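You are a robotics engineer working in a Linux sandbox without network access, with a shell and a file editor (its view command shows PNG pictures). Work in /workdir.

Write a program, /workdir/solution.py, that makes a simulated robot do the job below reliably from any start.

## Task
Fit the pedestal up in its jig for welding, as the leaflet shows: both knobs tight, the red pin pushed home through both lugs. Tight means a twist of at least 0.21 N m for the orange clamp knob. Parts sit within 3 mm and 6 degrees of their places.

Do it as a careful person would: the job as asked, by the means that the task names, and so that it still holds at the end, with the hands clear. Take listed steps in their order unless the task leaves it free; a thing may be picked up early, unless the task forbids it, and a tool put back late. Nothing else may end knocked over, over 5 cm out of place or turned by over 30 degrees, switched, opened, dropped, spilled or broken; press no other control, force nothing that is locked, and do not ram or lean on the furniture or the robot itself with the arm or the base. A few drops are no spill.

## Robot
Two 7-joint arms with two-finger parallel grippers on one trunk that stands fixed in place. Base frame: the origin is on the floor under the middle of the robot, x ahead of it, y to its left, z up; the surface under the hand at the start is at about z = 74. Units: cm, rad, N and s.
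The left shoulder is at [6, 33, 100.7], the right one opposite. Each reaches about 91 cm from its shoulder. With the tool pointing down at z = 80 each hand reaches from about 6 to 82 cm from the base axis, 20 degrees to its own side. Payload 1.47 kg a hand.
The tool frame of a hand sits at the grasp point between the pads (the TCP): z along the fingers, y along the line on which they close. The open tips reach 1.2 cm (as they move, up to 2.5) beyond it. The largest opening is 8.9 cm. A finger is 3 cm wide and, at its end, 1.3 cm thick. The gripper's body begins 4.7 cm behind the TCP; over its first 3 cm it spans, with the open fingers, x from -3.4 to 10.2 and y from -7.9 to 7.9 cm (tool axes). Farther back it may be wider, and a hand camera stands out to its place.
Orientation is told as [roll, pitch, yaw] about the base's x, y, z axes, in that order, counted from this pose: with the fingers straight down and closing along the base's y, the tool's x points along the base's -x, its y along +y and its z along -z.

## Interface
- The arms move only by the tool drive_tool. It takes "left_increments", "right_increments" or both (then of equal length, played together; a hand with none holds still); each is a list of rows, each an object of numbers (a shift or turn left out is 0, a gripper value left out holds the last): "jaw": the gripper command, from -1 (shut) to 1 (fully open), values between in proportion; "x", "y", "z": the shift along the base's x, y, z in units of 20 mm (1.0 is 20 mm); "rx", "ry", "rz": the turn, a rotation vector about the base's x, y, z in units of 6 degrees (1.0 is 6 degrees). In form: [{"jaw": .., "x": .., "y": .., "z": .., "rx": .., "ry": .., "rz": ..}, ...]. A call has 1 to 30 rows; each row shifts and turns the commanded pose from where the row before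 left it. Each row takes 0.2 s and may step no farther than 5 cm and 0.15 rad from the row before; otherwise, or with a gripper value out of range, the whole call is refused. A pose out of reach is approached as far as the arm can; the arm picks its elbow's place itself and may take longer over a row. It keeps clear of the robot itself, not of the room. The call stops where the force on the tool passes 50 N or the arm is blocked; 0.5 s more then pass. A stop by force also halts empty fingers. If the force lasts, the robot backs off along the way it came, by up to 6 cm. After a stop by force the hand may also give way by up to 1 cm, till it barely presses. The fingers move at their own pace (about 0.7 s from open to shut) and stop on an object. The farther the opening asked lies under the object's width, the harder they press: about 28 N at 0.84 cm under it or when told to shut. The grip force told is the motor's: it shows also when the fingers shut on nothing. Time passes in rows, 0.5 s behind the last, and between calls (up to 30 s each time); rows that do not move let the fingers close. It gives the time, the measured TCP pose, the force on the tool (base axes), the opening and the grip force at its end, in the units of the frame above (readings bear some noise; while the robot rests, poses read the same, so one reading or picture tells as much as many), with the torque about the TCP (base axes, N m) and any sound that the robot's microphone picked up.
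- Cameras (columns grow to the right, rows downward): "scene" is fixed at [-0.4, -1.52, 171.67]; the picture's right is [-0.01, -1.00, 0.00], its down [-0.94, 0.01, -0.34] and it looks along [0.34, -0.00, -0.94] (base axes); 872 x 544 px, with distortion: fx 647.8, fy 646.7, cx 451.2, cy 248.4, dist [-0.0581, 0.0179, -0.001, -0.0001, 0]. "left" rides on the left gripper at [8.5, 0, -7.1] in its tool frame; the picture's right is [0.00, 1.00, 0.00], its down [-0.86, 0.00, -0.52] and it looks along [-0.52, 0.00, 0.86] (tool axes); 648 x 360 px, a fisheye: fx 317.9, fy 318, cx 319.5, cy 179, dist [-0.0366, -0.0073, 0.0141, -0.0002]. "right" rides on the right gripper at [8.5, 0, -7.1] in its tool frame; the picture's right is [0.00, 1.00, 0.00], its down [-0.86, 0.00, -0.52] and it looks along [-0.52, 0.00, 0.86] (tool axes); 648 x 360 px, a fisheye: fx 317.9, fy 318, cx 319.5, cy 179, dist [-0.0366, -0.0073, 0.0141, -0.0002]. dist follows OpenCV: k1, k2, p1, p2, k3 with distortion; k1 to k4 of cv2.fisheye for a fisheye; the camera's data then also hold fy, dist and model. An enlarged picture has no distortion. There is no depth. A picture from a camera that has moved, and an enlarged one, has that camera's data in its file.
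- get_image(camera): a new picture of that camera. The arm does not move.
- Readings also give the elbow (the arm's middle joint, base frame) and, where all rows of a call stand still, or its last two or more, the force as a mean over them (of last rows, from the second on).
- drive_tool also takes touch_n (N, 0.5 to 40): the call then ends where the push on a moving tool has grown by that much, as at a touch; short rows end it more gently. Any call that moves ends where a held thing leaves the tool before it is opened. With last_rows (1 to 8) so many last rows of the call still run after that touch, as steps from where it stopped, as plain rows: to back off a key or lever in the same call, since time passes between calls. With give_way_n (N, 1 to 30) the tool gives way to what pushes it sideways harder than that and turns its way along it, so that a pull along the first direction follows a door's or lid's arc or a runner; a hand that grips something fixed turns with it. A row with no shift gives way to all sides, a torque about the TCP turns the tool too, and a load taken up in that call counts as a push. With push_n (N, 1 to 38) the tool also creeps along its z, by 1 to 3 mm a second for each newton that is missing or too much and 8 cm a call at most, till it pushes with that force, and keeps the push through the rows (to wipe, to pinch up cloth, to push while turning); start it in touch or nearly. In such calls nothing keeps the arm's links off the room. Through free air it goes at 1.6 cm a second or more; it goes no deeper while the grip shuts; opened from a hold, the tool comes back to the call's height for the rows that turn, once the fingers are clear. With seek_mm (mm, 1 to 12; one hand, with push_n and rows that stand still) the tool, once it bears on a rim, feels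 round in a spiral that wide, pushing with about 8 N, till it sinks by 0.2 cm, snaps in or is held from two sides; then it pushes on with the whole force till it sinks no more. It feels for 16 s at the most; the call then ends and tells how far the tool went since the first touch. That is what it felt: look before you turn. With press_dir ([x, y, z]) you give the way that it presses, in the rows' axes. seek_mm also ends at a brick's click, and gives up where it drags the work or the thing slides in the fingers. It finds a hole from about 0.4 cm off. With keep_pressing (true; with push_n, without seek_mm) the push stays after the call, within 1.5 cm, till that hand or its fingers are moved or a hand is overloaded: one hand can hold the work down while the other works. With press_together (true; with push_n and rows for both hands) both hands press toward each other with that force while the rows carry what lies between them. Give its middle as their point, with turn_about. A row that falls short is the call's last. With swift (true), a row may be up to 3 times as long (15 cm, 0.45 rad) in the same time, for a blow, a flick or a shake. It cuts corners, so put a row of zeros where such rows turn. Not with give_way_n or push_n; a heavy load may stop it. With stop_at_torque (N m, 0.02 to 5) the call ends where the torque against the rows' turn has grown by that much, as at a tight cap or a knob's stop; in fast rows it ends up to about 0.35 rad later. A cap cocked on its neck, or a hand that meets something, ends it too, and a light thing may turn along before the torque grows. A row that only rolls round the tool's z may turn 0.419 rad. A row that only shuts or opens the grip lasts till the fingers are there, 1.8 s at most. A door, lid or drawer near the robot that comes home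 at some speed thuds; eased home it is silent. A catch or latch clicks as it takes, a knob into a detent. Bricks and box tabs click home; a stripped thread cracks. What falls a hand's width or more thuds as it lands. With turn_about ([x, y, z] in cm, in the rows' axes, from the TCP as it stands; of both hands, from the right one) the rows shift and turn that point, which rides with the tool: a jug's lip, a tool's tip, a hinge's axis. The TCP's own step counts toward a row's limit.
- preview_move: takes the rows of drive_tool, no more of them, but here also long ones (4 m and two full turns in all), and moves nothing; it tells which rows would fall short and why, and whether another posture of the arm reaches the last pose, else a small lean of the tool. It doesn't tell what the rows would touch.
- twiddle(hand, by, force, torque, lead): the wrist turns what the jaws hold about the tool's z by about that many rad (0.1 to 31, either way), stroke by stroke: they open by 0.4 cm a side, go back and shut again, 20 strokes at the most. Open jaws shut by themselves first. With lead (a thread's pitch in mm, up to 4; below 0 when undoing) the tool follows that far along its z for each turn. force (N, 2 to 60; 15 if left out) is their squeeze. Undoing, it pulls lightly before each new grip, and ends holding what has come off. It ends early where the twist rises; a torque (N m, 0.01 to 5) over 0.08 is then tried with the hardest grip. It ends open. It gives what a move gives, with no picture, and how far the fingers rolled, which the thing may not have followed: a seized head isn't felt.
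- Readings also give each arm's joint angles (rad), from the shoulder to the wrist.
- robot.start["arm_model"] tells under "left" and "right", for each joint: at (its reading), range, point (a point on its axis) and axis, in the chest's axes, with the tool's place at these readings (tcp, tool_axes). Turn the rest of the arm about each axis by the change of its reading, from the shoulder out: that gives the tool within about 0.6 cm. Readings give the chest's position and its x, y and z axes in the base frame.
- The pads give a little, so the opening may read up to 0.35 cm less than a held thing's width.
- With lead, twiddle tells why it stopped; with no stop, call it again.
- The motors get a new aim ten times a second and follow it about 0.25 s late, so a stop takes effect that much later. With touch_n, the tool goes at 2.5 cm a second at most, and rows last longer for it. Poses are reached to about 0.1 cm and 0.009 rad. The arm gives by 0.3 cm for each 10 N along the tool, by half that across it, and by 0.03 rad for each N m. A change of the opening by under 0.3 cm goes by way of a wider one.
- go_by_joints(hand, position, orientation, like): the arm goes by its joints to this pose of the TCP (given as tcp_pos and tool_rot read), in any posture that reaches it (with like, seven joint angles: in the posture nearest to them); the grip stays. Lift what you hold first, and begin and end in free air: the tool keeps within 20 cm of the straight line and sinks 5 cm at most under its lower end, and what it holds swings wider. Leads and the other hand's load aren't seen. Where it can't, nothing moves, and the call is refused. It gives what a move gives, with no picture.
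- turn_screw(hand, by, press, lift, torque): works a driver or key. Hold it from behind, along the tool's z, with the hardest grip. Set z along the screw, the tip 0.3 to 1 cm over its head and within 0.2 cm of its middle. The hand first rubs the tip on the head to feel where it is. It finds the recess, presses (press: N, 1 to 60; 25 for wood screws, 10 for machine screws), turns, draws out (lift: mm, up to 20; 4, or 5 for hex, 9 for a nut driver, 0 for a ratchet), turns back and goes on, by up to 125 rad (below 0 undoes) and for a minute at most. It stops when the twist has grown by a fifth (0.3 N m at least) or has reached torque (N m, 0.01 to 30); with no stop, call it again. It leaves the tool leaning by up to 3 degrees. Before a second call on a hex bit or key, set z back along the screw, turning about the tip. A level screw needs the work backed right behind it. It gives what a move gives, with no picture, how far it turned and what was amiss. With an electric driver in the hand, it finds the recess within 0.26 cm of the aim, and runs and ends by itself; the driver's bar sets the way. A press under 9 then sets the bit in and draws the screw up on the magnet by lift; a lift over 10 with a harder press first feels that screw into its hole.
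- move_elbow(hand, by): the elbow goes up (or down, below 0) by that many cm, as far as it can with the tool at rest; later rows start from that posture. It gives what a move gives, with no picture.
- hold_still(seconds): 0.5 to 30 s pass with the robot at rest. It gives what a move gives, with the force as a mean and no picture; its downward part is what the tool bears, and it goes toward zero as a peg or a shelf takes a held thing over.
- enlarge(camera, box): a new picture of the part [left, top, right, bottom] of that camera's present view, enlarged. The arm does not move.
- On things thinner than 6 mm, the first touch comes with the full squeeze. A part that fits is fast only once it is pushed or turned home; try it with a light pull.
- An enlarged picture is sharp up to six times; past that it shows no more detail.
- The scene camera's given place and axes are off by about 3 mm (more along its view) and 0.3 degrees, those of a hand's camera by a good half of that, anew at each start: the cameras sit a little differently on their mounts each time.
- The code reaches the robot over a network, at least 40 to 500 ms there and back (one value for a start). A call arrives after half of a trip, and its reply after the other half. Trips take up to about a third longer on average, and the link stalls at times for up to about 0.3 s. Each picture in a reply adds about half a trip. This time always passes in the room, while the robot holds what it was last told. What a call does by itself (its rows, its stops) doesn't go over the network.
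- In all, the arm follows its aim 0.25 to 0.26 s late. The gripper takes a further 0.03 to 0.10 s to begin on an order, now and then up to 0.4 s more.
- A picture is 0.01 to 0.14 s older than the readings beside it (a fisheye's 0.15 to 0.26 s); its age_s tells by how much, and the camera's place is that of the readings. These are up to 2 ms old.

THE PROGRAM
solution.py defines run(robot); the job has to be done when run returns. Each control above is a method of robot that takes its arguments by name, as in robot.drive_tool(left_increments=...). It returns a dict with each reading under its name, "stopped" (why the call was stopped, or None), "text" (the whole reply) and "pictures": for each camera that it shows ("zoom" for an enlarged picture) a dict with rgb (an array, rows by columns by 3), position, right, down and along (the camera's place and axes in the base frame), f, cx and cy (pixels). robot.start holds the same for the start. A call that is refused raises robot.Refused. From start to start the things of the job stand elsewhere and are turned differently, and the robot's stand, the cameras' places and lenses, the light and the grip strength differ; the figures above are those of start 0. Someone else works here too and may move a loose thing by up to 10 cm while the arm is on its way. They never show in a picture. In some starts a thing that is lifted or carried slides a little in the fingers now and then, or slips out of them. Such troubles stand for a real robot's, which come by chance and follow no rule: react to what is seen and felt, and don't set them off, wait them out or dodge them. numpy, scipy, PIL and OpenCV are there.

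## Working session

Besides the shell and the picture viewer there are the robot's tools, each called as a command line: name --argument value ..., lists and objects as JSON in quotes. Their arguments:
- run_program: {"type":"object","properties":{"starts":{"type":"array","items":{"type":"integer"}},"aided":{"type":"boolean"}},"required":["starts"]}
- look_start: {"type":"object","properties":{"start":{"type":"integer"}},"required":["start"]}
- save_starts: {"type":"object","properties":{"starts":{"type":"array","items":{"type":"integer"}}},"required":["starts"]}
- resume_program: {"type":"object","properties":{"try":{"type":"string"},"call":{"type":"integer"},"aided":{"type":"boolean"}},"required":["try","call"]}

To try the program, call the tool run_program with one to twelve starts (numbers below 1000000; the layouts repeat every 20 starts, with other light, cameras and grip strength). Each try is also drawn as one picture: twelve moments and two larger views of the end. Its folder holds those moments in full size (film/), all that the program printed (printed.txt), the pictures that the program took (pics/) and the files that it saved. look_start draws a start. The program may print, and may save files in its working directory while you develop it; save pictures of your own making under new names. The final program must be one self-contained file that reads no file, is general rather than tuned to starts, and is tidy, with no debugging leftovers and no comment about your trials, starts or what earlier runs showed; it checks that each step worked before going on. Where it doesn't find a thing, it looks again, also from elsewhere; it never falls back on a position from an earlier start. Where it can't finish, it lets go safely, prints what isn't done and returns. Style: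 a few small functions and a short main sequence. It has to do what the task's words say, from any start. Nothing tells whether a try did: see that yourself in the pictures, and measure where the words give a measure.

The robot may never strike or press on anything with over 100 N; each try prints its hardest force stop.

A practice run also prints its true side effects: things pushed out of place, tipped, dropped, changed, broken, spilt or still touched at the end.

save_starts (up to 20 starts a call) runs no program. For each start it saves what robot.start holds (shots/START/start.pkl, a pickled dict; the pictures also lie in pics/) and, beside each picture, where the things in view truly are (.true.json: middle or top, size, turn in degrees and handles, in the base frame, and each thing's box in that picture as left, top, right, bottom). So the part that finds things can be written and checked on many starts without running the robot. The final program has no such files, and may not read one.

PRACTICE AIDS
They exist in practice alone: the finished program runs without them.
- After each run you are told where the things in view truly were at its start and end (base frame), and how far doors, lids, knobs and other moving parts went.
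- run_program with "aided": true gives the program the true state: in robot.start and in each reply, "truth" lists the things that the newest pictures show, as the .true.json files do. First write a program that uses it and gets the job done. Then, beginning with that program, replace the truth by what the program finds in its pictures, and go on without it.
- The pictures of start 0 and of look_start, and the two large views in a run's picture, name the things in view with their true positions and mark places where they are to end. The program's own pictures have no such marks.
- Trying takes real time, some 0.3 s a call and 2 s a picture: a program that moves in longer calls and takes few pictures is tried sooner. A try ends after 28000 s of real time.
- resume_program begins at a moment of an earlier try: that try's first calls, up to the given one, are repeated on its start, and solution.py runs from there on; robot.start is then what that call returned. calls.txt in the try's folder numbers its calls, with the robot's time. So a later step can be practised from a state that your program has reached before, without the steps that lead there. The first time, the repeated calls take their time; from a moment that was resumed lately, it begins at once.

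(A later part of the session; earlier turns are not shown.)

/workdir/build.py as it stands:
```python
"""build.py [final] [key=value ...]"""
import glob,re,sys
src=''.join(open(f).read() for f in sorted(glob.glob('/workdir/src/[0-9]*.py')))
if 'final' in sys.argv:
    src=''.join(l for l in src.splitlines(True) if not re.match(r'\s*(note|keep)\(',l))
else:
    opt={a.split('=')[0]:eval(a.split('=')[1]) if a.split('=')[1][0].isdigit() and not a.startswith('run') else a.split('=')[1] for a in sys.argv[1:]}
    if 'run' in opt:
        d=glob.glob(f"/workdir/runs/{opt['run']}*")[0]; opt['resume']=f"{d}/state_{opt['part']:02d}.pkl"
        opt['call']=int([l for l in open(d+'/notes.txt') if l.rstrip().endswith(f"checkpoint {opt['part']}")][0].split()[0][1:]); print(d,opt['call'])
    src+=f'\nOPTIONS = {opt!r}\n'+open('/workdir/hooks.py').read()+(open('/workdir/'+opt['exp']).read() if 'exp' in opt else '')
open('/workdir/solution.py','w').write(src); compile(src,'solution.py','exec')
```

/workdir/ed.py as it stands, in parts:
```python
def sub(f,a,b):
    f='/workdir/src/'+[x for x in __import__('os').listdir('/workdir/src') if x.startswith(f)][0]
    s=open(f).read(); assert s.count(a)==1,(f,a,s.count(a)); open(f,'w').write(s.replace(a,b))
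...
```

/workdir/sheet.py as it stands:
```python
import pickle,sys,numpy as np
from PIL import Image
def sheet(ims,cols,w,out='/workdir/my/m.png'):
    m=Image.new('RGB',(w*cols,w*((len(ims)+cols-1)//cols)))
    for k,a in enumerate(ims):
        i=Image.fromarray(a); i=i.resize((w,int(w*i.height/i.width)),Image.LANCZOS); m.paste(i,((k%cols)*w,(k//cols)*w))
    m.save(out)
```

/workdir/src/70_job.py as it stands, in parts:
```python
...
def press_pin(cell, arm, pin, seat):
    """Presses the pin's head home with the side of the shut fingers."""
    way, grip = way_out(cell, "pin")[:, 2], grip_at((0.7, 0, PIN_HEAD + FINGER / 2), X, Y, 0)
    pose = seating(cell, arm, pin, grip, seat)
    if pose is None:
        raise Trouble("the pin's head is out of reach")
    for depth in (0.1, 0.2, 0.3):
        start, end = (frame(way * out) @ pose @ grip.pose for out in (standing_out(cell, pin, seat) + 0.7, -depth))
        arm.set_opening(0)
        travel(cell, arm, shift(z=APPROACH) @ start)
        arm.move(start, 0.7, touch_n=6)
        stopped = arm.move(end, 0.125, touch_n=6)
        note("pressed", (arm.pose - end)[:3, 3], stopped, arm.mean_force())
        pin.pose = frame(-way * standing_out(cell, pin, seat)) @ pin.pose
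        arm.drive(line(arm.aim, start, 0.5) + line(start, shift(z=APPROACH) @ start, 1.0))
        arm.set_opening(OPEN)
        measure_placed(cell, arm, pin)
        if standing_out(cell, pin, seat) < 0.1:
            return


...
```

```bash
cd /workdir && cat src/60_grips.py src/65_pick.py; cat hooks.py; cat n.sh ed.py
```

```text
# ---------------------------------------------------------------- choosing a grip

Grip = namedtuple("Grip", "pose width cost")
Grasp = namedtuple("Grasp", "arm grip tool")
GAP = 0.9
APPROACH = 5.0


def grip_at(tips, approach, closing, width, cost=0.0, lean=0.0, roll=0.0):
    """The grip whose fingertips, shut, both reach as deep as tips; all in the part's frame."""
    axes = np.c_[np.cross(closing, approach), closing, approach]
    pose = frame(tips, axes) @ turn(Y, lean) @ turn(X, roll) @ shift(z=abs(roll) * width / 2 - tip_reach(width))
    return Grip(pose, width, cost + 3 * abs(lean) + 8 * abs(roll))


def spread(step, count):
    return [k * step for k in range(-count, count + 1)]


@functools.lru_cache(None)
def grips(kind):
    """The grips with which a part can be put into its place."""
    if kind in ("foot plate", "top plate"):
        return [grip_at((x, 0, z), -Z, Y, 5.8, 0.3 * abs(x) + cost, lean, roll)
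                for x in spread(1.0, 5 if kind == "foot plate" else 3) for lean in spread(0.2, 1)
                for roll in spread(0.1, 3) for z, cost in ((-0.55, 0), (-0.35, 0.2), (-0.2, 0.4))]
    if kind == "knob":
        return [grip_at((0, 0, z), -Z, Y, 3.15, cost) for z, cost in ((1.0, 0), (1.7, 0.5), (2.2, 1))]
    if kind == "pin":
        return [grip_at((x, 0, 1.75), X, Y, 2.35, cost) for x, cost in ((1.2, 0), (0.7, 0.5))]
    if kind == "rib":
        return [grip_at((0, 2.4, 0), -Y, X, 5.8)]
    if kind == "web":
        return [grip_at((x, 2.8, 0), -Y, Z, 0.5, abs(x)) for x in spread(3.4, 1)]
    return [grip_at((0, 1.6, 0), -Y, Z, 0.6)]


@functools.lru_cache(None)
def lifting_grips(kind):
    """The grips for a part that has fallen: across its edges, or on its faces from anywhere round its rim."""
    if kind == "knob":
        return [grip_at((0, 0, 1.3), Z, Y, 2.0)] + [grip_at((0.8, 0, -0.2), X, s * Y, 2.0, 0, lean)
                                                    for s in BOTH for lean in spread(0.25, 1)]
    if kind == "pin":
        return [grip_at((0.65, 0, z), X, s * Y, 1.58, 0, lean) for z in (-1.9, -3.5) for s in BOTH for lean in spread(0.4, 2)]
    holds = {"web": [(0, 2.5, Y, 6.1), (3.7, 2.5, Y, 5.0), (-3.7, 2.5, Y, 5.0)], "rib": [(0, 2.5, Y, 5.0), (0, 0.6, X, 5.8)],
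             "lug": [(0, 0.35, X, 4.32), (0, 1.82, Y, 4.75)]}
    across = [grip_at((x, y, z), -Z, s * closing, width, cost + 0.1 * abs(x) + 2 * (width == 4.75), lean, roll)
              for x, y, closing, width in holds.get(kind, ()) for s in BOTH for lean in spread(0.2, 1)
              for roll in spread(0.1, 3) for z, cost in ((-0.55, 0), (-0.3, 0.2), (-0.15, 0.4))]
    shape = SHAPES[kind]
    size = shape.high - shape.low
    return across + [grip_at(shape.middle - way * (min(size[:2] / 2 / (abs(way[:2]) + 1e-6)) - 1.8), way, Z, size[2], 0.5)
                     for way in (heading[:3, 0] for heading in ROUND[::2])]


def grip_is_clear(cell, part, tool, width):
    """Whether the fingers can come in along their axis and shut."""
    opened = [(tool @ shift(z=-back), width + GAP) for back in (0, 1, 2.5, APPROACH)]
    return all(cell.hand_is_clear(pose, opening, part) for pose, opening in opened + [(tool, width)])


def seating(cell, arm, part, grip, seat):
    """Of the part's alike poses in its seat, the one that suits the arm best with this grip, or None."""
    options = []
    for pose in (seat @ symmetry for symmetry in SYMMETRIES[part.kind]):
        tool = pose @ grip.pose
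        joints = cell.posture(arm, tool) if tool[2, 2] < -0.85 else None
        if joints is not None:
            options.append((abs(joints[6]) + 40 * (1 + tool[2, 2]), pose))
    for _, pose in sorted(options, key=lambda option: option[0]):
        if grip_is_clear(cell, part, pose @ grip.pose, grip.width):
            return pose
    return None


def reachable(cell, part, choices, arms, favoured):
    """The grasps of the part where it lies with any of these grips, the best first."""
    options = []
    for grip, symmetry, aside in itertools.product(choices, SYMMETRIES[part.kind], spread(0.27, 1)):
        tool = part.pose @ symmetry @ grip.pose @ shift(y=aside)
        for arm in arms if tool[2, 2] < -0.7 else ():
            awkward = 8 * (1 + tool[2, 2]) - 0.15 * tool[:3, 0] @ arm.aim[:3, 0] + 2 * (arm.hand != favoured)
            options.append((grip.cost + 3 * abs(aside) + awkward, Grasp(arm, grip, tool)))
    for _, (arm, grip, tool) in sorted(options, key=lambda option: option[0]):
        if grip_is_clear(cell, part, tool, grip.width) \
                and all(cell.posture(arm, tool @ shift(z=-back)) is not None for back in (0, APPROACH)):
            yield Grasp(arm, grip, tool)


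def grasps(cell, part, seat, arms):
    """The grasps with which the part can be taken straight to its seat."""
    return (grasp for grasp in reachable(cell, part, grips(part.kind), arms, "right")
            if seating(cell, grasp.arm, part, grasp.grip, seat) is not None)


def lifts(cell, part, arms):
    return reachable(cell, part, lifting_grips(part.kind), arms, "left")


def go_over(cell, part, options):
    """Brings a hand over the first of the grasps that it can get to."""
    for grasp in itertools.islice(options, 30):
        if try_travel(cell, grasp.arm, grasp.tool @ shift(z=-APPROACH)):
            return grasp
    raise Trouble(f"there is no way to grasp the {part.kind}")


# ---------------------------------------------------------------- picking a part up

SEEN, APART = 0.45, 12.0


def heading_of(pose):
    return tool_angles(pose)[2]


def view_radius(part):
    return part.shape.radius + 1.5


def fit_at_rest(cell, part, views, reach):
    """Fits a loose part. One that lies about level is set level on what is under it. Returns its support."""
    seen = fit(part, views, reach, screens=cell.things)
    upward = part.pose[2, :3]
    vertical = np.abs(upward) == np.abs(upward).max()
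    middle = frame(part.middle())
    level = middle @ frame(axes=tipping(part.pose[:3, :3] @ (upward * vertical), Z)) @ inverse(middle) @ part.pose
    points = transform(level, part.shape.edges[:, :3])
    rises = [rise for rise in np.arange(-0.6, 0.5, 0.02) if cell.is_clear(points + rise * Z, -0.12, part)]
    if np.abs(points - part.points())[:, 2].max() > 0.17 or not rises or rises[0] == -0.6:
        part.pose = shift(z=max(TABLE_Z - part.points()[:, 2].min(), 0)) @ part.pose
        return seen
    part.pose = shift(z=rises[0] + 0.11) @ level
    return fit(part, views, 0.15, sliding(part.pose), cell.things)


def locate(cell, arm, part, heading):
    """Measures a loose part from two sides, or from four if these leave a doubt. Returns the pictures."""
    arm.set_opening(OPEN)
    views = []
    for changes in ((-1.1, 1.1), (2.6, 0)):
        views += [go_and_look(cell, arm, part.middle(), view_radius(part), heading + change, 0.6) for change in changes]
        seen = fit_at_rest(cell, part, views, 0.6)
        note("located", part.kind, part.middle(), seen)
        keep(cell, "loc", part, views)
        if seen > SEEN + 0.1 * (len(views) == 2):
            return views
    raise Lost(part, f"the {part.kind} is not where it was")


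def find_again(cell, part):
    if part in cell.things:
        cell.things.remove(part)
        search(cell, part.kind, np.r_[part.middle()[:2], TABLE_Z])


def slides(cell, part):
    """The ways in which the part can be slid over the table, those that end with most room round it first."""
    points, others = part.points()[::4] + 0.17 * Z, [thing for thing in cell.things if thing is not part]
    options = []
    for heading in ROUND:
        for distance in range(1, 25):
            way = distance * heading[:3, 0]
            if (part.middle() + way)[0] < cell.corner[0] + 3 or any(thing.touches(points + way, 0) for thing in others):
                break
            crowding = sum(any(thing.touches(some + way, 2.0) for thing in others) for some in np.array_split(points, 8))
            options.append((crowding + 0.1 * distance + 8 * (distance < 2), way))
    return [way for _, way in sorted(options, key=lambda option: option[0])]


def drag_free(cell, arm, part):
    """Presses the shut fingertips on a part that is hemmed in and drags it out."""
    above = np.r_[part.middle()[:2], part.points()[:, 2].max() + tip_reach(0)]
    tools = sorted((tool_pose(above, (0, 0, heading)) for heading in spread(QUARTER / 2, 4)), key=lambda tool: mismatch(tool, arm.pose))
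    for way, tool in itertools.product(slides(cell, part)[:40], tools):
        path = line(tool, frame(way) @ tool, 1.5)
        if all(cell.posture(arm, pose) is not None and cell.hand_is_clear(pose, 0, part) for pose in [tool] + path[::-1]) \
                and try_travel(cell, arm, tool @ shift(z=-APPROACH)):
            arm.set_opening(0)
            arm.move(tool @ shift(z=part.shape.radius), 0.5, touch_n=3)
            arm.drive([arm.aim] * 4 + line(arm.aim, frame(way) @ arm.aim, max(0.3, np.linalg.norm(way) / 25)), push_n=8)
            note("dragged", way, arm.pose[:3, 3], arm.readings[arm.hand + "_force"])
            arm.aim = arm.pose
            arm.move(arm.aim @ shift(z=-APPROACH), 1.0)
            part.pose = frame(way) @ part.pose
            return
    raise Trouble(f"there is no room to grasp the {part.kind}")


def take(part, grasp):
    """Comes in from over the grasp and shuts the fingers on the part."""
    arm, grip, tool = grasp
    note("grasp", arm.hand, grip.cost, tool_angles(tool))
    arm.set_opening(grip.width + GAP)
    stopped = arm.move(tool, 0.5, touch_n=6)
    error = offset(tool, arm.pose) * (1, 0, 1, 0, 1, 0)
    note("down", offset(tool, arm.pose), stopped)
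    if error[2] < -0.25:
        raise Trouble(f"the fingers met something beside the {part.kind}")
    arm.set_opening(max(grip.width - 1.0, 0))
    note("shut", arm.width, offset(tool, arm.pose))
    if abs(arm.width - grip.width) > 0.35:
        raise Trouble(f"the fingers missed the {part.kind}")
    arm.load, arm.grip = part, grip._replace(pose=grip.pose @ twist(error))
    arm.origin = part.alike(tool @ inverse(grip.pose))


def release(arm, back=APPROACH):
    arm.load = None
    arm.set_opening(min(arm.width + GAP, OPEN))
    arm.move(arm.aim @ shift(z=-back), 1.0, touch_n=15)
    arm.set_opening(OPEN)


def open_ground(cell, part):
    """Places on the table between the arms, those with most room round them first."""
    others = [thing for thing in cell.things if thing is not part]
    places = itertools.product(cell.corner[0] + np.arange(6, 30, 3), range(-27, 13, 3), [TABLE_Z])
    return sorted(np.array(list(places)), key=lambda place: abs(place[1]) / 20 + sum(
        any(thing.touches(place[None], room) for thing in others) for room in range(1, 8)))


def room_for(cell, arm):
    """Poses on open ground in which the held part can be set down, in reach of both hands.

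    A part that cannot be laid down with its grip is stood at a slant, from which it sinks flat.
    """
    part, grip = arm.load, arm.grip.pose
    attitude = next((attitude for attitude in ATTITUDES.get(part.kind, UPRIGHT) if (attitude @ grip)[2, 2] < -0.85),
                    DOWN @ turn(X, 0.45) @ inverse(grip))
    for place, heading in itertools.product(open_ground(cell, part), ROUND[::6]):
        points = transform(heading @ attitude, part.shape.edges[:, :3])
        way = place - np.r_[points[:, :2].mean(0), points[:, 2].min()]
        pose, points = frame(way) @ heading @ attitude, points + way
        if points[:, 0].min() > cell.corner[0] + 1.5 and cell.is_clear(points + 1.1 * Z, 1.0, part) \
                and grip_is_clear(cell, part, shift(z=0.5) @ pose @ grip, arm.grip.width) \
                and all(cell.posture(each, pose @ grip) is not None for each in cell.arms):
            yield pose


def put_back(cell, arm):
    """Sets the held part down where it was taken from, or else on open ground."""
    for pose in itertools.chain([] if arm.origin is None else [arm.origin], room_for(cell, arm)):
        if try_travel(cell, arm, shift(z=2.5) @ pose @ arm.grip.pose):
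            arm.move(shift(z=-0.2) @ pose @ arm.grip.pose, 0.25, touch_n=6)
            return release(arm)
    raise Trouble(f"there is no room to set the {arm.load.kind} down")


def measure_load(cell, arm, views):
    """Finds how the part sits in the fingers, where it may have slid."""
    part, axes, before = arm.load, np.abs(arm.grip.pose[:3, :3]), arm.load.pose
    seen = fit(part, views, 0.8, np.r_[axes @ (1.6, 0.05, 1.6), axes @ (0.05 + 0.02 * arm.grip.width, 0.8, 0.02)], cell.things)
    note("in hand", part.kind, offset(before, part.pose), seen)
    keep(cell, "held", part, views)
    if seen < SEEN - 0.1:
        part.pose = before
    arm.grip = arm.grip._replace(pose=inverse(part.pose) @ arm.pose)


def hands_pass(first, second):
    """Whether two hands with these grips on one part can each open and draw back beside the other."""
    for still, moving in ((first, second), (second, first)):
        body, (_, points, room) = Thing("gripper", still.pose, gripper(still.width)[0]), gripper(moving.width + GAP)
        if any(body.touches(transform(moving.pose @ shift(z=-back), points), 0.1 - 0.6 * room) for back in (0, 2, 5)):
            return False
    return True


def meetings(cell, giver, taker):
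    """Poses over open ground in which the giver can offer its load, each with the taker's grip."""
    part, places, options = giver.load, open_ground(cell, giver.load), []
    choices = [grip._replace(pose=symmetry @ grip.pose) for grip in sorted(grips(part.kind), key=lambda grip: grip.cost)[:3]
               for symmetry in SYMMETRIES[part.kind][::6 if part.kind == "knob" else 1]]
    for grip in [grip for grip in choices if hands_pass(giver.grip, grip)]:
        facing = frame(axes=tipping((giver.grip.pose - grip.pose)[:3, 2], -giver.side * Y)) @ frame(-part.shape.middle)
        for (rank, place), height, yaw, roll in itertools.product(enumerate(places[:15:2] + places[15::12]), (7, 11, 16),
                                                                  spread(0.5, 1), ROUND[::2]):
            pose = frame(place + height * Z) @ turn(Z, yaw) @ STANDING @ roll @ inverse(STANDING) @ facing
            steepness = -max((pose @ each.pose)[2, 2] for each in (giver.grip, grip))
            if steepness > -0.1:
                options.append((grip.cost + 0.1 * rank + 0.1 * height + abs(yaw) - 3 * steepness, pose, grip))
    for _, pose, grip in sorted(options, key=lambda option: option[0]):
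        tools = [(arm, pose @ each.pose @ shift(z=-back), each.width + GAP)
                 for arm, each in ((giver, giver.grip), (taker, grip)) for back in (0, APART)]
        if all(cell.hand_is_clear(tool, width, part, 1.0) and cell.posture(arm, tool) is not None for arm, tool, width in tools):
            yield pose, grip


def hand_over(cell, giver, taker):
    """Passes the giver's load to the taker, in a grip that suits its seat. False if the hands cannot meet."""
    part = giver.load
    for pose, grip in itertools.islice(meetings(cell, giver, taker), 12):
        note("meeting", pose[:3, 3], tool_angles(pose @ giver.grip.pose), tool_angles(pose @ grip.pose))
        if try_travel(cell, giver, pose @ giver.grip.pose) and try_travel(cell, taker, pose @ grip.pose @ shift(z=-APART)):
            break
    else:
        return False
    measure_load(cell, giver, [cell.look(arm, part.middle(), view_radius(part)) for arm in cell.arms])
    taker.set_opening(grip.width + GAP)
    try:
        taker.move(part.pose @ grip.pose @ shift(z=-APPROACH), 1.0)
        take(part, Grasp(taker, grip, part.pose @ grip.pose))
    finally:
        release(giver if taker.load else taker, APART)
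    taker.origin = None
    return True


def examine(cell, part, seat):
    """Measures a loose part with the arm that is likely to take it. Returns that arm and the pictures."""
    grasp = next(itertools.chain(grasps(cell, part, seat, cell.arms), lifts(cell, part, cell.arms)), None)
    arm = grasp.arm if grasp else cell.arms[int(part.middle()[1] > 0)]
    return arm, locate(cell, arm, part, heading_of(grasp.tool if grasp else arm.pose))


def seize(cell, part, views, choices):
    """Takes the part with the best of the choices, after a last look from over it. Returns the arm that holds it."""
    arm = go_over(cell, part, choices(cell.arms)).arm
    views = views + [cell.look(arm, part.middle(), view_radius(part))]
    fit_at_rest(cell, part, views, 0.15)
    note("over", part.kind, part.middle(), support(part, views[-1:], cell.things))
    keep(cell, "pick", part, views)
    if support(part, views[-1:], cell.things) < SEEN - 0.1:
        raise Lost(part, f"the {part.kind} is not where it was")
    take(part, go_over(cell, part, choices([arm])))
    return arm


def pick_up(cell, arm, part, seat, views):
    """Gets the part into a grip that suits its seat. Returns the arm that holds it.

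    A part that has fallen over goes from the left hand to the right one; one that is hemmed in is first dragged out.
    """
    right, left = cell.arms
    for _ in range(3):
        if next(grasps(cell, part, seat, cell.arms), None):
            return seize(cell, part, views, functools.partial(grasps, cell, part, seat))
        if next(lifts(cell, part, cell.arms), None):
            arm = seize(cell, part, views, functools.partial(lifts, cell, part))
            arm.origin = None
            if arm is left and hand_over(cell, left, right):
                return right
            put_back(cell, arm)
        else:
            drag_free(cell, arm, part)
        arm, views = examine(cell, part, seat)
    raise Trouble(f"there is no way to grasp the {part.kind}")



# ======== development hooks (not part of the final program)
import pickle as _pk, time as _time, os as _os
np.set_printoptions(precision=3, suppress=True, linewidth=200)
_S = {"n": 0, "k": 0, "cell": None, "log": None}
def note(*a):
    c = _S["cell"]
    if _S["log"] is None: _S["log"] = open("notes.txt", "w")
    f = lambda x: ("%.3f" % x) if isinstance(x, float) else str(np.array(x)) if isinstance(x, (list, tuple, np.ndarray)) else str(x).replace("\n", " | ")
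    print("#%d t%.0f c%.0f" % (_S["n"], c.arms[0].readings["t"] if c else 0, _time.process_time()), *map(f, a), file=_S["log"], flush=True)
def _pack(t):
    return dict(kind=t.kind, pose=t.pose.copy(), place=t.place, box=None if t.kind in SHAPES else [(p.low, p.high) for p in t.shape.prisms])
def keep(cell, tag, part, views):
    _S["k"] += 1
    d = dict(tag=tag, call=_S["n"], part=cell.things.index(part) if part in cell.things else None, things=[_pack(t) for t in cell.things], truth=cell.arms[0].readings.get("truth"),
             views=[dict(rgb=cv2.imencode(".jpg", v.rgb, [1, 97, cv2.IMWRITE_JPEG_SAMPLING_FACTOR, cv2.IMWRITE_JPEG_SAMPLING_FACTOR_444])[1], given=v.given, mount=v.mount.copy(), f=v.focal, c=v.centre, screens=[_pack(t) for t in v.screens]) for v in views])
    _pk.dump(d, open("k%03d_%s_%s.pkl" % (_S["k"], tag, part.kind.split()[0] if part else ""), "wb"))
def checkpoint(cell, index):
    _pk.dump(dict(things=[_pack(t) for t in cell.things], mounts=[a.mount for a in cell.arms], start=_S["start"], index=index, corner=cell.corner), open("state_%02d.pkl" % index, "wb")); note("checkpoint", index)
class _Counting:
    def __init__(s, robot): s.r = robot; s.start = robot.start; s.Refused = robot.Refused
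    def __getattr__(s, name):
        def call(**k):
            r = getattr(s.r, name)(**k); _S["n"] += 1; return r
        return call
_init = Cell.__init__
def _cell_init(self, robot):
    _init(self, robot); _S["cell"] = self
Cell.__init__ = _cell_init
_run = run
def run(robot):
    import traceback
    robot = _Counting(robot)
    try:
        count = [0]
        if OPTIONS.get("resume"):
            st = _pk.load(open(OPTIONS["resume"], "rb")); now = robot.start; robot.start = st["start"]; _S["start"] = st["start"]; _S["n"] = OPTIONS["call"]; count[0] = st["index"]
            def _resumed(cell):
                cell.arms[0].readings.update({k: v for k, v in now.items() if k != "pictures"}); cell.corner = st.get("corner", np.array([20., -58]))
                for a, m in zip(cell.arms, st["mounts"]): a.mount[:] = m; a.aim = a.pose
                for d in st["things"]:
                    t = Thing(d["kind"], d["pose"], d["box"] and Shape(*[block(*b) for b in d["box"]])); cell.things.append(t)
                    if d["place"] is not None: t.place = min((p for k, p in PLACES if k == t.kind), key=lambda p: mismatch(p, d["place"]))
                    if t.kind == "jig": cell.jig = t
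            globals()["survey"] = _resumed
        else:
            _S["start"] = {k: v for k, v in robot.start.items() if k != "truth"}
        del PLACES[OPTIONS.get("until", 99):]
        _fit_part = fit_part
        def _fp(cell, *a):
            checkpoint(cell, count[0]); count[0] += 1
            return _fit_part(cell, *a)
        globals()["fit_part"] = _fp
        _run(robot); note("END")
    except Exception:
        note("EXC", traceback.format_exc()[-900:]); print(traceback.format_exc()[-300:])
#!/bin/bash
# n.sh RUN [egrep-exclude]
for f in /workdir/runs/$1*/notes.txt; do echo "== $(basename $(dirname $f))"; grep -Ev " (${2:-drive|travel|checkpoint}) " $f | sed 's/  */ /g; s/\[ /[/g' | cut -c1-${3:-220}; done
def sub(f,a,b):
    f='/workdir/src/'+[x for x in __import__('os').listdir('/workdir/src') if x.startswith(f)][0]
    s=open(f).read(); assert s.count(a)==1,(f,a,s.count(a)); open(f,'w').write(s.replace(a,b))
def redef(f,name,new):
    """replace a top-level function"""
    import re
    f='/workdir/src/'+[x for x in __import__('os').listdir('/workdir/src') if x.startswith(f)][0]
    s=open(f).read(); m=re.search(r'^def '+name+r'\(.*?(?=^\S|\Z)',s,re.S|re.M); assert m,name
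    open(f,'w').write(s[:m.start()]+(new.strip('\n')+'\n\n\n' if new else '')+s[m.end():])
```

```bash
cd /workdir && python3 - <<'E'
from ed import *
sub('70','for depth in (0.1, 0.2, 0.3):','for depth in (0.2, 0.3, 0.4):')
E
python3 build.py && cat t10.py && time python3 t10.py 021_start8 2>&1 | tail -20; cat off.py show.py; df -h /workdir | tail -1; du -sh runs
```

```text
import off,sys
from off import *
off.note=lambda *a: print('%.0f'%time.process_time(),*[round(float(x),2) if isinstance(x,(float,np.floating)) else x for x in a])
def test(run,show=True):
    p,V,T,d=kept(f'runs/{run}*/k001*'); _,W,_,_=kept(f'runs/{run}*/k*_jig*')
    cell=fake_cell([Thing('jig',np.eye(4))]); off.look_over_table=lambda *a:V
    L=glob.glob(f'runs/{run}*/k*leaflet*')
    if L: off.go_and_look=lambda *a:kept(L[0])[1][0]
    else: off.find_leaflet=lambda c:None
    find_jig(cell); print(cell.corner)
    for v,w in zip(V,(W[-1],W[-1],W[0],W[0])): v.mount=w.mount
    find_parts(cell,V)
    contact([draw(v,cell.things,cell.things) for v in V],2,648)
test(sys.argv[1])
18 find jig 0.74 [36.779 -2.917 76.31 ] [0. 0. 1.] [0.74 0.18 0.19 0.16 0.36]
20 leaflet 0.19 [72.429 -3.917 87.25 ] -90.0
20 clutter [52. 41. 74.] [58.  44.5 74. ]
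[ 20. -48.]
31 find rack 0.6 [52.391  2.025 74.85 ] [0. 0. 1.] [0.6  0.5  0.38 0.37 0.47]
35 rack [np.float64(2.7802556012885282), np.float64(0.5128771103214204)]
41 find tray 0.69 [36.422 21.593 74.7  ] [-0. -0.  1.] [0.69 0.69 0.37 0.   0.  ]
51 find foot plate 0.72 [25.183  0.638 74.046] [-0.001  0.017  1.   ] [0.72 0.   0.   0.   0.3 ]
58 find top plate 0.72 [44.764 24.229 75.314] [0.027 0.274 0.961] [0.72 0.   0.   0.   0.  ]
62 find knob 0.78 [ 36.337 -38.422  75.416] [0.016 0.027 1.   ] [0.78 0.74 0.19 0.74 0.19]
67 find knob 0.74 [ 29.67  -30.011  75.412] [0.024 0.01  1.   ] [0.   0.74 0.19 0.74 0.19]
70 find pin 0.59 [ 40.331 -27.081  76.248] [-0.997  0.068 -0.026] [0.59 0.33 0.09]
import pickle,glob,time
from sheet import sheet as contact
exec(''.join(open(f).read() for f in sorted(glob.glob('/workdir/src/[0-9]*.py'))))
np.set_printoptions(precision=3,suppress=True,linewidth=170)
def draw(view,things,screens=(),up=1,crop=None):
    im=cv2.resize(view.rgb,None,fx=up,fy=up,interpolation=cv2.INTER_CUBIC)
    allp=[]
    for t in things:
        e=sights(t,[view],screens)[0][1]; p,px,d,n=view.contour(t.pose,e); _,_,g,w,s=view.match(t.pose,e,.03)
        ok=w*np.exp(-.5*(g/np.hypot(.04,.7*s))**2)>.5; allp.append(px)
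        for (u,v),o in zip((px+.5)*up-.5,ok): cv2.circle(im,(int(u*16),int(v*16)),14,(0,255,0) if o else (255,0,255),-1,cv2.LINE_AA,4)
    if crop and len(allp[0]):
        p=np.vstack(allp)*up; c=(p.min(0)+p.max(0))/2; r=int((p.max(0)-p.min(0)).max()/2*crop)
        im=cv2.getRectSubPix(im,(2*r,2*r),tuple(map(float,c)))
    return im
def note(*a): pass
def keep(*a): pass
def unpack(d):
    t=Thing(d['kind'],d['pose'],d['box'] and Shape(*[block(*b) for b in d['box']])); t.place=d['place']; return t
def kept(f):
    d=pickle.load(open(glob.glob(f)[0],'rb')); T=[unpack(t) for t in d['things']]; V=[]
    for v in d['views']:
        g=v['given']; V.append(View(dict(rgb=cv2.imdecode(v['rgb'],1),position=g[:3,3],right=g[:3,0],down=g[:3,1],along=g[:3,2],f=v['f'],cx=v['c'][0],cy=v['c'][1]),v['mount'],[unpack(t) for t in v['screens']]))
    return (None if d['part'] is None else T[d['part']]),V,T,d
def fake_cell(T,start=2):
    class R: pass
    r=R(); r.start=pickle.load(open(f'/workdir/shots/{start}/start.pkl','rb')); c=Cell(r); c.things=T; c.corner=np.array([20.,-58]); c.jig=[t for t in T if t.kind=='jig'][0]; return c
import sys
from off import *
ims=[]
for pat in sys.argv[2:]:
  for f in sorted(glob.glob(f'runs/{sys.argv[1]}*/k*{pat}*.pkl')):
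    p,V,T,d=kept(f); print(f)
    ims+=[draw(v,[p] if p else [t for t in T if t.kind!='wall'],T) for v in V]
n=len(ims); cols=2 if n<=4 else 3 if n<=9 else 4 if n<=16 else 5; contact(ims,cols,min(648,1944//cols))
/dev/vda        252G  2.8G   79G   4% /
1.3G	runs
real	1m11.250s
user	1m11.343s
sys	0m0.400s
```

```bash
cd /workdir && ./n.sh 026 'drive|checkpoint' 170 | tail -75 | head -60
```

```text
#467 t1151 c20 SETBACK the web is not where it was
#469 t1155 c20 travel right [51.892 -5.797 98.758] [0.522 0.201 0.016 1.73 -0.003 1.213 -0.204] 98.800
#472 t1159 c20 travel right [40.75 -5.428 98.758] [0.536 -0.105 0.129 2.098 0.014 1.145 -1.681] 98.800
#475 t1166 c21 travel right [40.707 -16.577 98.758] [0.365 -0.304 0.068 2.292 0.023 1.15 2.763] 98.800
#478 t1170 c21 travel right [51.852 -16.294 98.758] [0.396 0.051 -0.047 1.922 0. 1.173 1.089] 98.800
#480 t1171 c37 find web 0.371 [50.474 -13.163 78.375] [0.613 0.748 -0.254] [0.29 0.21 0.37 0. 0. ]
#480 t1171 c54 find web 0.258 [58.236 -12.123 78.329] [0.696 0.592 0.406] [0.25 0.26 0.25 0.24 0.22]
#480 t1171 c68 find web 0.116 [32.273 -18.784 76.725] [0.056 0.75 0.659] [0.11 0.12 0. 0.09 0. ]
#480 t1171 c85 find web 0.075 [61.432 -18.367 75.968] [-0.138 -0.027 0.99 ] [0. 0.06 0.07 0. 0.07]
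#480 t1171 c96 find web 0.603 [58.338 -10.883 75.533] [-0.086 0.336 0.938] [0.6 0.6 0.6 0.59 0.29]
#481 t1204 c96 travel right [37.73 -20.805 96.43 ] [0.265 -0.705 0.033 2.758 0.222 0.775 2.602] 96.400
#484 t1208 c96 travel right [52.14 -18.83 98.924] [0.321 0.066 -0.07 1.89 0.103 1.236 1.054] 98.900
#487 t1213 c97 travel left [37.76 -5.224 96.493] [1.21 -0.124 -0.307 2.297 -0.182 0.628 -2.812] 96.500
#490 t1218 c97 travel right [42. -44. 114.] [-0.241 -0.311 -0.045 1.859 -0.012 1.597 -0.284] 114.000
#491 t1224 c97 travel left [52.168 -7.282 98.985] [0.707 0.503 -0.037 1.297 0.117 1.349 1.489] 99.000
#493 t1225 c99 inspected web 0.669
#493 t1225 c99 sits web [0.056 -0.067 0.037 -0.036 0.002 -0.002] -0.068
#495 t1232 c100 travel left [55.518 -15.573 90.86 ] [0.773 0.998 0.096 0.698 -0.175 1.477 -1.267] 90.900
#498 t1238 c100 travel left [60.881 -6.037 90.86 ] [0.593 0.784 -0.017 1.079 0.119 1.272 1.639] 90.900
#500 t1239 c101 located web [58.341 -10.877 75.609] 0.739
#500 t1239 c101 sits web [4.545 -2. 10.048 0.848 -1.277 1.046] -2.172
#501 t1244 c103 travel left [55.144 -10.715 81.516] [0.693 0.846 0.021 1.23 0.054 1.103 0.607] 81.500
#503 t1245 c105 over web [58.334 -10.881 75.644] 0.574
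#504 t1248 c106 travel left [55.103 -10.709 81.531] [0.691 0.831 0.023 1.258 0.058 1.082 0.607] 81.500
#504 t1248 c106 grasp left 3.770 [0.035 -0.062 3.069]
#506 t1252 c106 down [0.058 -0.195 0.013 -0.001 0. 0.001] None
#507 t1253 c106 shut 4.080 [0.037 -0.11 -0.103 -0. -0.001 -0.001]
#507 t1253 c106 SETBACK the fingers missed the web
#511 t1262 c106 travel right [37.73 -20.805 96.43 ] [0.255 -0.702 0.045 2.756 0.237 0.777 2.594] 96.400
#514 t1266 c106 travel left [42. 38. 114.] [-0.108 -0.358 -0.023 1.901 -0.009 1.595 -0.131] 114.000
#515 t1269 c107 travel right [52.14 -18.83 98.924] [0.305 0.068 -0.051 1.888 0.099 1.234 1.066] 98.900
#518 t1274 c107 travel left [37.76 -5.224 96.493] [1.134 -0.12 -0.234 2.295 -0.161 0.632 -2.831] 96.500
#521 t1278 c107 travel right [42. -44. 114.] [-0.244 -0.316 -0.042 1.868 -0.012 1.588 -0.279] 114.000
#522 t1284 c107 travel left [52.168 -7.282 98.985] [0.677 0.494 0.007 1.311 0.098 1.339 1.499] 99.000
#524 t1285 c109 inspected web 0.653
#524 t1285 c109 sits web [0.047 -0.06 0.002 -0.03 0.003 -0.001] -0.060
#526 t1292 c110 travel left [55.218 -15.38 90.971] [0.798 0.949 0.033 0.782 -0.127 1.435 -1.339] 91.000
#529 t1298 c110 travel left [61.182 -6.208 90.971] [0.593 0.81 -0.016 1.028 0.113 1.3 1.581] 91.000
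#531 t1299 c111 located web [58.337 -10.803 75.704] 0.741
#531 t1299 c111 sits web [4.593 -1.977 10.033 0.867 -1.338 1. ] -2.149
#532 t1302 c111 travel left [54.308 -8.182 82.12 ] [0.635 0.574 0.021 1.772 0.457 0.581 0.258] 82.100
#534 t1304 c113 over web [58.304 -10.78 75.667] 0.764
#535 t1306 c113 travel left [54.177 -8.927 82.016] [0.672 0.595 0.009 1.724 0.284 0.618 0.447] 82.000
#535 t1306 c113 grasp left 1.570 [0.269 0.069 3.132]
#537 t1310 c113 down [-0.095 0.014 0.026 -0. 0.002 -0.003] None
#538 t1311 c113 shut 5.050 [-0.075 0.007 0.015 0.001 0.004 -0.002]
#538 t1311 c113 meeting [35.996 1.677 79.146] [0.735 -0.002 3.141] [0.735 0.004 -0.002]
#541 t1318 c114 travel left [32.212 1.227 82.386] [0.719 -0.021 0.024 2.648 1.625 0.518 -0.742] 87.200
#542 t1322 c114 travel right [39.424 -9.921 91.948] [0.257 -0.25 0.061 2.585 1.037 0.857 2.731] 91.900
#546 t1325 c115 in hand web [0.113 -0.005 -0.295 0.029 -0.018 0.004] 0.737
#548 t1330 c115 grasp right 3.400 [0.711 0.018 -0.014]
#550 t1333 c115 down [-0.017 -0.036 -0.019 0.001 0.004 0. ] None
#551 t1335 c115 shut 0.520 [-0.006 0.019 -0.038 -0.01 0.003 0.007]
#557 t1353 c116 travel right [48.579 -16.527 87.012] [0.199 0.105 0.168 2.217 -0.003 0.838 -1.203] 92.800
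#558 t1357 c116 travel left [34.106 0.273 99.695] [1.203 -0.468 -0.321 2.543 -0.312 0.611 -2.845] 99.700
#562 t1359 c117 in hand web [-0.243 0.141 0.011 -0.004 0.001 -0.012] 0.787
#564 t1362 c117 travel right [48.581 -16.345 83.832] [0.304 0.159 0.063 2.25 0.017 0.752 -1.22 ] 85.300
#568 t1364 c118 in hand web [0.006 -0.113 0.001 0.005 -0.002 -0.002] 0.839
#571 t1368 c118 lowered [-0.018 0.041 0.087] None [-3.2 -1.7 2.5] [-0.19 0.15 0.01]
#575 t1371 c119 in hand web [-0.025 0.02 -0.01 0. 0.001 -0.004] 0.867
```

```bash
cd /workdir && ./n.sh 026 'checkpoint' 150 | awk '{n=substr($1,2)+0; if (n>=415 && n<=468) print}' | grep -v 'drive.*None $' | head -60
```

```text
#415 t1076 c9 travel right [45.777 -16.574 86.953] [0.29 0.016 0.101 2.314 0.01 0.829 -1.189] 92.800
#416 t1080 c9 travel left [34.106 0.273 99.695] [1.22 -0.469 -0.337 2.539 -0.318 0.618 -2.843] 99.700
#420 t1082 c10 in hand web [-0.183 0.021 0.013 -0.002 0.001 -0.023] 0.769
#422 t1085 c10 travel right [45.768 -16.506 83.857] [0.283 0.082 0.099 2.349 0.038 0.721 -1.22 ] 85.400
#426 t1087 c11 in hand web [0.029 0.037 0.02 -0.008 0.002 0.003] 0.817
#429 t1091 c11 lowered [0.013 0.014 0.065] None [-1.1 0.1 2.1] [-0.11 0.04 0.03]
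#433 t1093 c12 in hand web [-0.015 -0.009 -0.018 0.011 -0.002 0.007] 0.819
#433 t1093 c12 sits web [-0.001 0.047 -0.016 0.007 -0. 0.006] 0.047
#440 t1102 c13 placed web [45.57 -13.05 79.501] 0.763
#440 t1102 c13 sits web [0.055 -0.02 -0.138 -0.003 -0.003 -0.004] -0.017
#441 t1108 c13 travel right [37.73 -20.805 96.43 ] [0.244 -0.702 0.051 2.754 0.244 0.784 2.583] 96.400
#444 t1112 c13 travel right [52.14 -18.83 98.924] [0.328 0.07 -0.073 1.888 0.101 1.234 1.058] 98.900
#447 t1115 c13 travel left [37.76 -5.224 96.493] [1.267 -0.127 -0.363 2.297 -0.194 0.628 -2.805] 96.500
#450 t1119 c14 travel right [42. -44. 114.] [-0.286 -0.311 -0.009 1.861 -0.002 1.593 -0.298] 114.000
#451 t1124 c14 travel left [52.168 -7.282 98.985] [0.693 0.501 -0.016 1.3 0.106 1.346 1.492] 99.000
#453 t1126 c15 inspected web 0.229
#453 t1126 c16 inspected web 0.660
#453 t1126 c16 sits web [0.067 -0.053 0.006 -0.029 0.003 0. ] -0.053
#455 t1133 c17 travel left [42. 38. 114.] [-0.106 -0.36 -0.024 1.902 -0.009 1.595 -0.129] 114.000
#456 t1136 c17 travel right [50.088 -16.747 92.961] [0.075 0.054 0.239 2.087 0.098 1.021 1.356] 93.000
#459 t1141 c18 travel right [50.106 -6.967 92.961] [0.532 0.236 0.024 1.84 -0.065 1.15 -0.518] 93.000
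#461 t1142 c19 located web [46.411 -11.496 78.216] 0.296
#462 t1145 c19 travel right [41.715 -8.659 93.482] [0.518 -0.117 0.115 2.276 -0.094 0.944 -1.918] 93.500
#465 t1150 c19 travel right [51.898 -11.507 93.482] [0.424 0.22 -0.005 1.843 0.045 1.171 0.398] 93.500
#467 t1151 c20 located web [46.142 -11.023 77.445] 0.298
#467 t1151 c20 SETBACK the web is not where it was
```

run_program --starts '[7,9]'

```text
start 7: the program ran to its end; ended at 1375 s after 569 calls; force stops 0; side effects: none; picture: runs/027_start7/film.png
truly, at the start (base frame, cm): long foot plate middle [53.7, -10.0, 75.3], turned -90.0 degrees; short top plate middle [50.5, 10.4, 75.7], turned 41.0 degrees; long web middle [62.5, 8.0, 77.5], turned -90.0 degrees; cross rib middle [62.5, -13.5, 76.9], turned -90.0 degrees; eye lug middle [62.5, -24.0, 76.8], turned -90.0 degrees; long web middle [62.5, -4.0, 77.5], turned -90.0 degrees; cross rib middle [62.5, -18.5, 76.9], turned -90.0 degrees; eye lug middle [62.5, -29.0, 76.8], turned -90.0 degrees; red gauge pin middle [50.4, -37.0, 76.4], turned 0.0 degrees; orange clamp knob middle [56.0, -42.7, 75.6], turned -51.0 degrees; orange clamp knob middle [36.7, -19.4, 75.6], turned -90.0 degrees; white plug middle [40.5, 34.9, 74.8], turned 0.0 degrees; red plug middle [44.9, 35.8, 74.8], turned 0.0 degrees; blue plug middle [49.3, 35.2, 74.8], turned 0.0 degrees
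truly, at the end (base frame, cm): long foot plate middle [55.7, -9.7, 74.3], turned -90.0 degrees; short top plate middle [50.5, 10.4, 75.7], turned 41.0 degrees; long web middle [62.5, 8.0, 77.5], turned -90.0 degrees; cross rib middle [62.5, -13.5, 76.9], turned -90.0 degrees; eye lug middle [62.5, -24.0, 76.8], turned -90.0 degrees; long web middle [62.5, -4.0, 77.5], turned -90.0 degrees; cross rib middle [62.5, -18.5, 76.9], turned -90.0 degrees; eye lug middle [62.5, -29.0, 76.8], turned -90.0 degrees; red gauge pin middle [50.4, -37.0, 76.4], turned 0.0 degrees; orange clamp knob middle [56.0, -42.7, 75.6], turned -51.0 degrees; orange clamp knob middle [36.7, -19.4, 75.6], turned -90.0 degrees; white plug middle [40.5, 34.9, 74.8], turned 0.0 degrees; red plug middle [44.9, 35.8, 74.8], turned 0.0 degrees; green plug middle [36.1, 37.8, 74.8], turned 0.0 degrees; blue plug middle [49.3, 35.2, 74.8], turned 0.0 degrees; yellow plug middle [53.7, 37.2, 74.8], turned 0.0 degrees
Stopped: there is no way to grasp the foot plate. Not fitted: foot plate, knob, knob, web, web, rib, rib, top plate, lug, lug, pin.

start 9: the program ran to its end; ended at 1824 s after 848 calls; force stops 0; side effects: none; picture: runs/027_start9/film.png
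truly, at the start (base frame, cm): long foot plate middle [27.3, 20.1, 75.3], turned -74.0 degrees; short top plate middle [39.0, 29.6, 75.1], turned -108.0 degrees; long web middle [52.5, 18.0, 77.5], turned -90.0 degrees; cross rib middle [52.5, -3.5, 76.9], turned -90.0 degrees; eye lug middle [52.5, -14.0, 76.8], turned -90.0 degrees; long web middle [52.5, 6.0, 77.5], turned -90.0 degrees; cross rib middle [52.5, -8.5, 76.9], turned -90.0 degrees; eye lug middle [52.5, -19.0, 76.8], turned -90.0 degrees; red gauge pin middle [40.4, -27.0, 76.4], turned 0.0 degrees; orange clamp knob middle [25.0, -2.9, 75.6], turned 145.0 degrees; orange clamp knob middle [44.0, 0.7, 75.6], turned 173.0 degrees; pedestal leaflet middle [69.2, -4.7, 87.3], turned -87.0 degrees; blue plug middle [39.3, 45.2, 74.8], turned 0.0 degrees; red plug middle [34.9, 45.8, 74.8], turned 0.0 degrees; yellow plug middle [43.7, 47.2, 74.8], turned 0.0 degrees; white plug middle [30.5, 44.9, 74.8], turned 0.0 degrees
truly, at the end (base frame, cm): long foot plate middle [37.0, -3.0, 76.7], turned 90.0 degrees; short top plate middle [37.1, -3.0, 82.3], turned 91.0 degrees; long web middle [35.6, -3.0, 79.5], turned -90.0 degrees; cross rib middle [37.1, 0.5, 79.5], turned -89.0 degrees; eye lug middle [37.1, -5.5, 84.5], turned 91.0 degrees; long web middle [38.4, -2.9, 79.5], turned -90.0 degrees; cross rib middle [37.1, -6.4, 79.5], turned -90.0 degrees; eye lug middle [37.0, -0.6, 84.5], turned -89.0 degrees; red gauge pin middle [37.1, -5.6, 85.2], turned 58.0 degrees; orange clamp knob middle [37.0, 5.0, 78.6], turned 68.0 degrees; orange clamp knob middle [37.0, -11.0, 78.6], turned 19.0 degrees; blue plug middle [39.3, 45.2, 74.8], turned 0.0 degrees; yellow plug middle [43.7, 47.2,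 74.8], turned 0.0 degrees; red plug middle [34.9, 45.8, 74.8], turned 0.0 degrees; white plug middle [30.5, 44.9, 74.8], turned 0.0 degrees; green plug middle [26.1, 47.8, 74.8], turned 0.0 degrees
Stopped: the pin is not where it was. Not fitted: pin.
```

```bash
cd /workdir && ./n.sh 027_start7 'drive|checkpoint|travel' 170 | head -70
```

```text
== 027_start7
#14 t24 c19 find jig 0.572 [46.987 -12.845 76.31 ] [-0. 0. 1.] [0.57 0.2 0.23 0.26 0.26]
#18 t51 c21 leaflet 0.18332493 [83.134 -9.604 87.25 ] -88.568
#18 t51 c21 clutter [62. 38.5 74. ] [68.5 44.5 74. ]
#18 t51 c21 clutter [64. 29. 74.] [71.5 36.5 74. ]
#49 t106 c28 jig [47.043 -12.894 76.376] 0.694 [-0.145 0.006 0.098 -0. 0.004 0. ] [0.125 0.156 -0.121 -0.002 0.001 -0.001]
#49 t106 c39 find rack 0.533 [62.621 -8.559 74.85 ] [-0. 0. 1.] [0.53 0.53 0.4 0.27 0.33]
#49 t106 c42 rack [3.266 0.567]
#49 t106 c47 find tray 0.589 [46.605 11.611 74.7 ] [-0. 0. 1.] [0.59 0.59 0.36 0.29 0.3 ]
#49 t106 c58 find foot plate 0.561 [53.942 -10.008 75.099] [0.008 0.373 0.928] [0.56 0.56 0. 0.56 0. ]
#49 t106 c66 find top plate 0.628 [50.669 10.546 75.592] [0.004 -0.087 0.996] [0.63 0.33 0. 0.29 0. ]
#49 t106 c71 find knob 0.781 [56.157 -42.598 75.562] [0.011 0.023 1. ] [0.7 0.78 0.28 0.16 0.22]
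#49 t106 c76 find knob 0.704 [36.882 -19.272 75.524] [0.033 0.015 0.999] [0.7 0. 0.28 0.16 0.22]
#49 t106 c81 find pin 0.583 [50.578 -37.049 76.227] [-0.964 -0.267 -0.013] [0.58 0.45 0.28 0.35 0.39]
#57 t150 c84 located foot plate [53.738 -10.004 75.331] 0.757
#57 t150 c84 sits foot plate [2.868 -6.704 -1.346 0.349 -0.006 0.009] -1.346
#61 t165 c86 dragged [0.518 1.932 0. ] [54.57 -8.2 78.29] [1.1 -3.7 9.4]
#69 t180 c89 located foot plate [54.995 -8.282 75.139] 0.747
#73 t194 c93 dragged [-1. -1.732 0. ] [54.3 -9.46 78.02] [3.7 6.8 7.2]
#81 t207 c95 located foot plate [54.748 -9.246 75.124] 0.807
#85 t221 c97 dragged [-1. -1.732 0. ] [54.32 -10.48 78.25] [7.1 6.3 8.6]
#93 t235 c100 located foot plate [53.876 -9.96 75.285] 0.847
#93 t235 c100 SETBACK there is no way to grasp the foot plate
#100 t250 c103 located foot plate [53.854 -9.965 75.328] 0.852
#100 t250 c103 sits foot plate [2.907 -6.821 -1.349 0.359 -0.004 0.002] -1.349
#104 t264 c105 dragged [0.518 1.932 0. ] [54.63 -8.17 78.27] [0.3 -3.9 9.5]
#112 t284 c109 located foot plate [54.784 -8.249 75.109] 0.838
#116 t298 c111 dragged [1.414 1.414 0. ] [56.22 -6.85 77.03] [-2. -1.9 5.2]
#125 t319 c116 located foot plate [55.625 -7.746 74.295] 0.792
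#129 t333 c118 dragged [-0. -2. 0.] [55.86 -9.48 77.01] [0.3 1.7 6.9]
#137 t347 c122 located foot plate [55.877 -9.345 74.302] 0.724
#137 t347 c122 SETBACK there is no way to grasp the foot plate
#144 t361 c127 located foot plate [55.879 -9.303 74.306] 0.749
#144 t361 c127 sits foot plate [3.562 -8.848 -2.371 0. 0. -0.015] -2.371
#148 t375 c128 dragged [0. 2. 0.] [56.03 -7.21 77.02] [-0.1 -0.4 7.4]
#156 t389 c133 located foot plate [55.942 -7.624 74.295] 0.730
#160 t402 c134 dragged [-0.518 -1.932 0. ] [55.63 -9.37 77.02] [0.5 0.1 8.6]
#168 t415 c137 located foot plate [55.814 -9.024 74.474] 0.770
#172 t428 c138 dragged [0. 2. 0.] [55.85 -7.1 77.03] [-2.4 -4. 8.3]
#180 t444 c141 located foot plate [55.918 -7.436 74.871] 0.722
#180 t444 c141 SETBACK there is no way to grasp the foot plate
#187 t463 c145 located foot plate [55.895 -7.393 74.301] 0.742
#187 t463 c145 sits foot plate [5.473 -8.869 -2.376 0. 0. -0.006] -2.376
#191 t476 c146 dragged [-0. -2. 0.] [56.07 -9.26 77.03] [-0.4 0.1 8. ]
#199 t489 c149 located foot plate [56.008 -9.014 74.298] 0.745
#203 t502 c150 dragged [0. 2. 0.] [56.06 -7.19 77.02] [-2.8 -4.6 8.7]
#211 t516 c155 located foot plate [55.981 -7.581 74.306] 0.748
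#215 t529 c156 dragged [-0.518 -1.932 0. ] [55.75 -9.12 77.03] [2.3 5. 6.4]
#223 t542 c160 located foot plate [55.923 -8.854 74.302] 0.755
#223 t542 c160 SETBACK there is no way to grasp the foot plate
#230 t556 c163 located foot plate [55.938 -8.855 74.294] 0.745
#230 t556 c163 sits foot plate [4.01 -8.908 -2.384 0. 0. -0.009] -2.384
#234 t570 c165 dragged [0. 2. 0.] [56.06 -6.91 77.02] [-1.8 -2.4 6.6]
#242 t586 c169 located foot plate [55.983 -7.121 74.294] 0.746
#246 t599 c171 dragged [-0.518 -1.932 0. ] [55.7 -8.52 77.04] [2.4 4.7 8.7]
#254 t620 c175 located foot plate [55.9 -8.216 74.303] 0.787
#258 t633 c176 dragged [-0.518 -1.932 0. ] [55.55 -9.7 77.04] [0. 3.7 7. ]
#266 t653 c180 located foot plate [55.799 -9.299 74.305] 0.757
#266 t653 c180 SETBACK there is no way to grasp the foot plate
#273 t666 c184 located foot plate [55.786 -9.311 74.3 ] 0.773
#273 t666 c184 sits foot plate [3.555 -8.755 -2.377 0. 0. -0.006] -2.377
#277 t680 c186 dragged [0. 2. 0.] [55.95 -7.43 77.03] [-3.1 -4. 9.2]
#285 t694 c190 located foot plate [56.018 -7.595 74.294] 0.751
#289 t709 c192 dragged [-0.518 -1.932 0. ] [55.72 -9.03 77.04] [1.6 4.2 7.8]
#297 t723 c196 located foot plate [55.937 -8.88 74.304] 0.752
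#301 t736 c197 dragged [0. 2. 0.] [56.15 -6.65 77.04] [-0.5 -0.2 7.7]
#309 t751 c201 located foot plate [55.956 -6.881 74.292] 0.744
#309 t751 c201 SETBACK there is no way to grasp the foot plate
#316 t766 c205 located foot plate [55.976 -6.884 74.305] 0.729
#316 t766 c205 sits foot plate [5.982 -8.952 -2.372 0. 0. 0.002] -2.372
```

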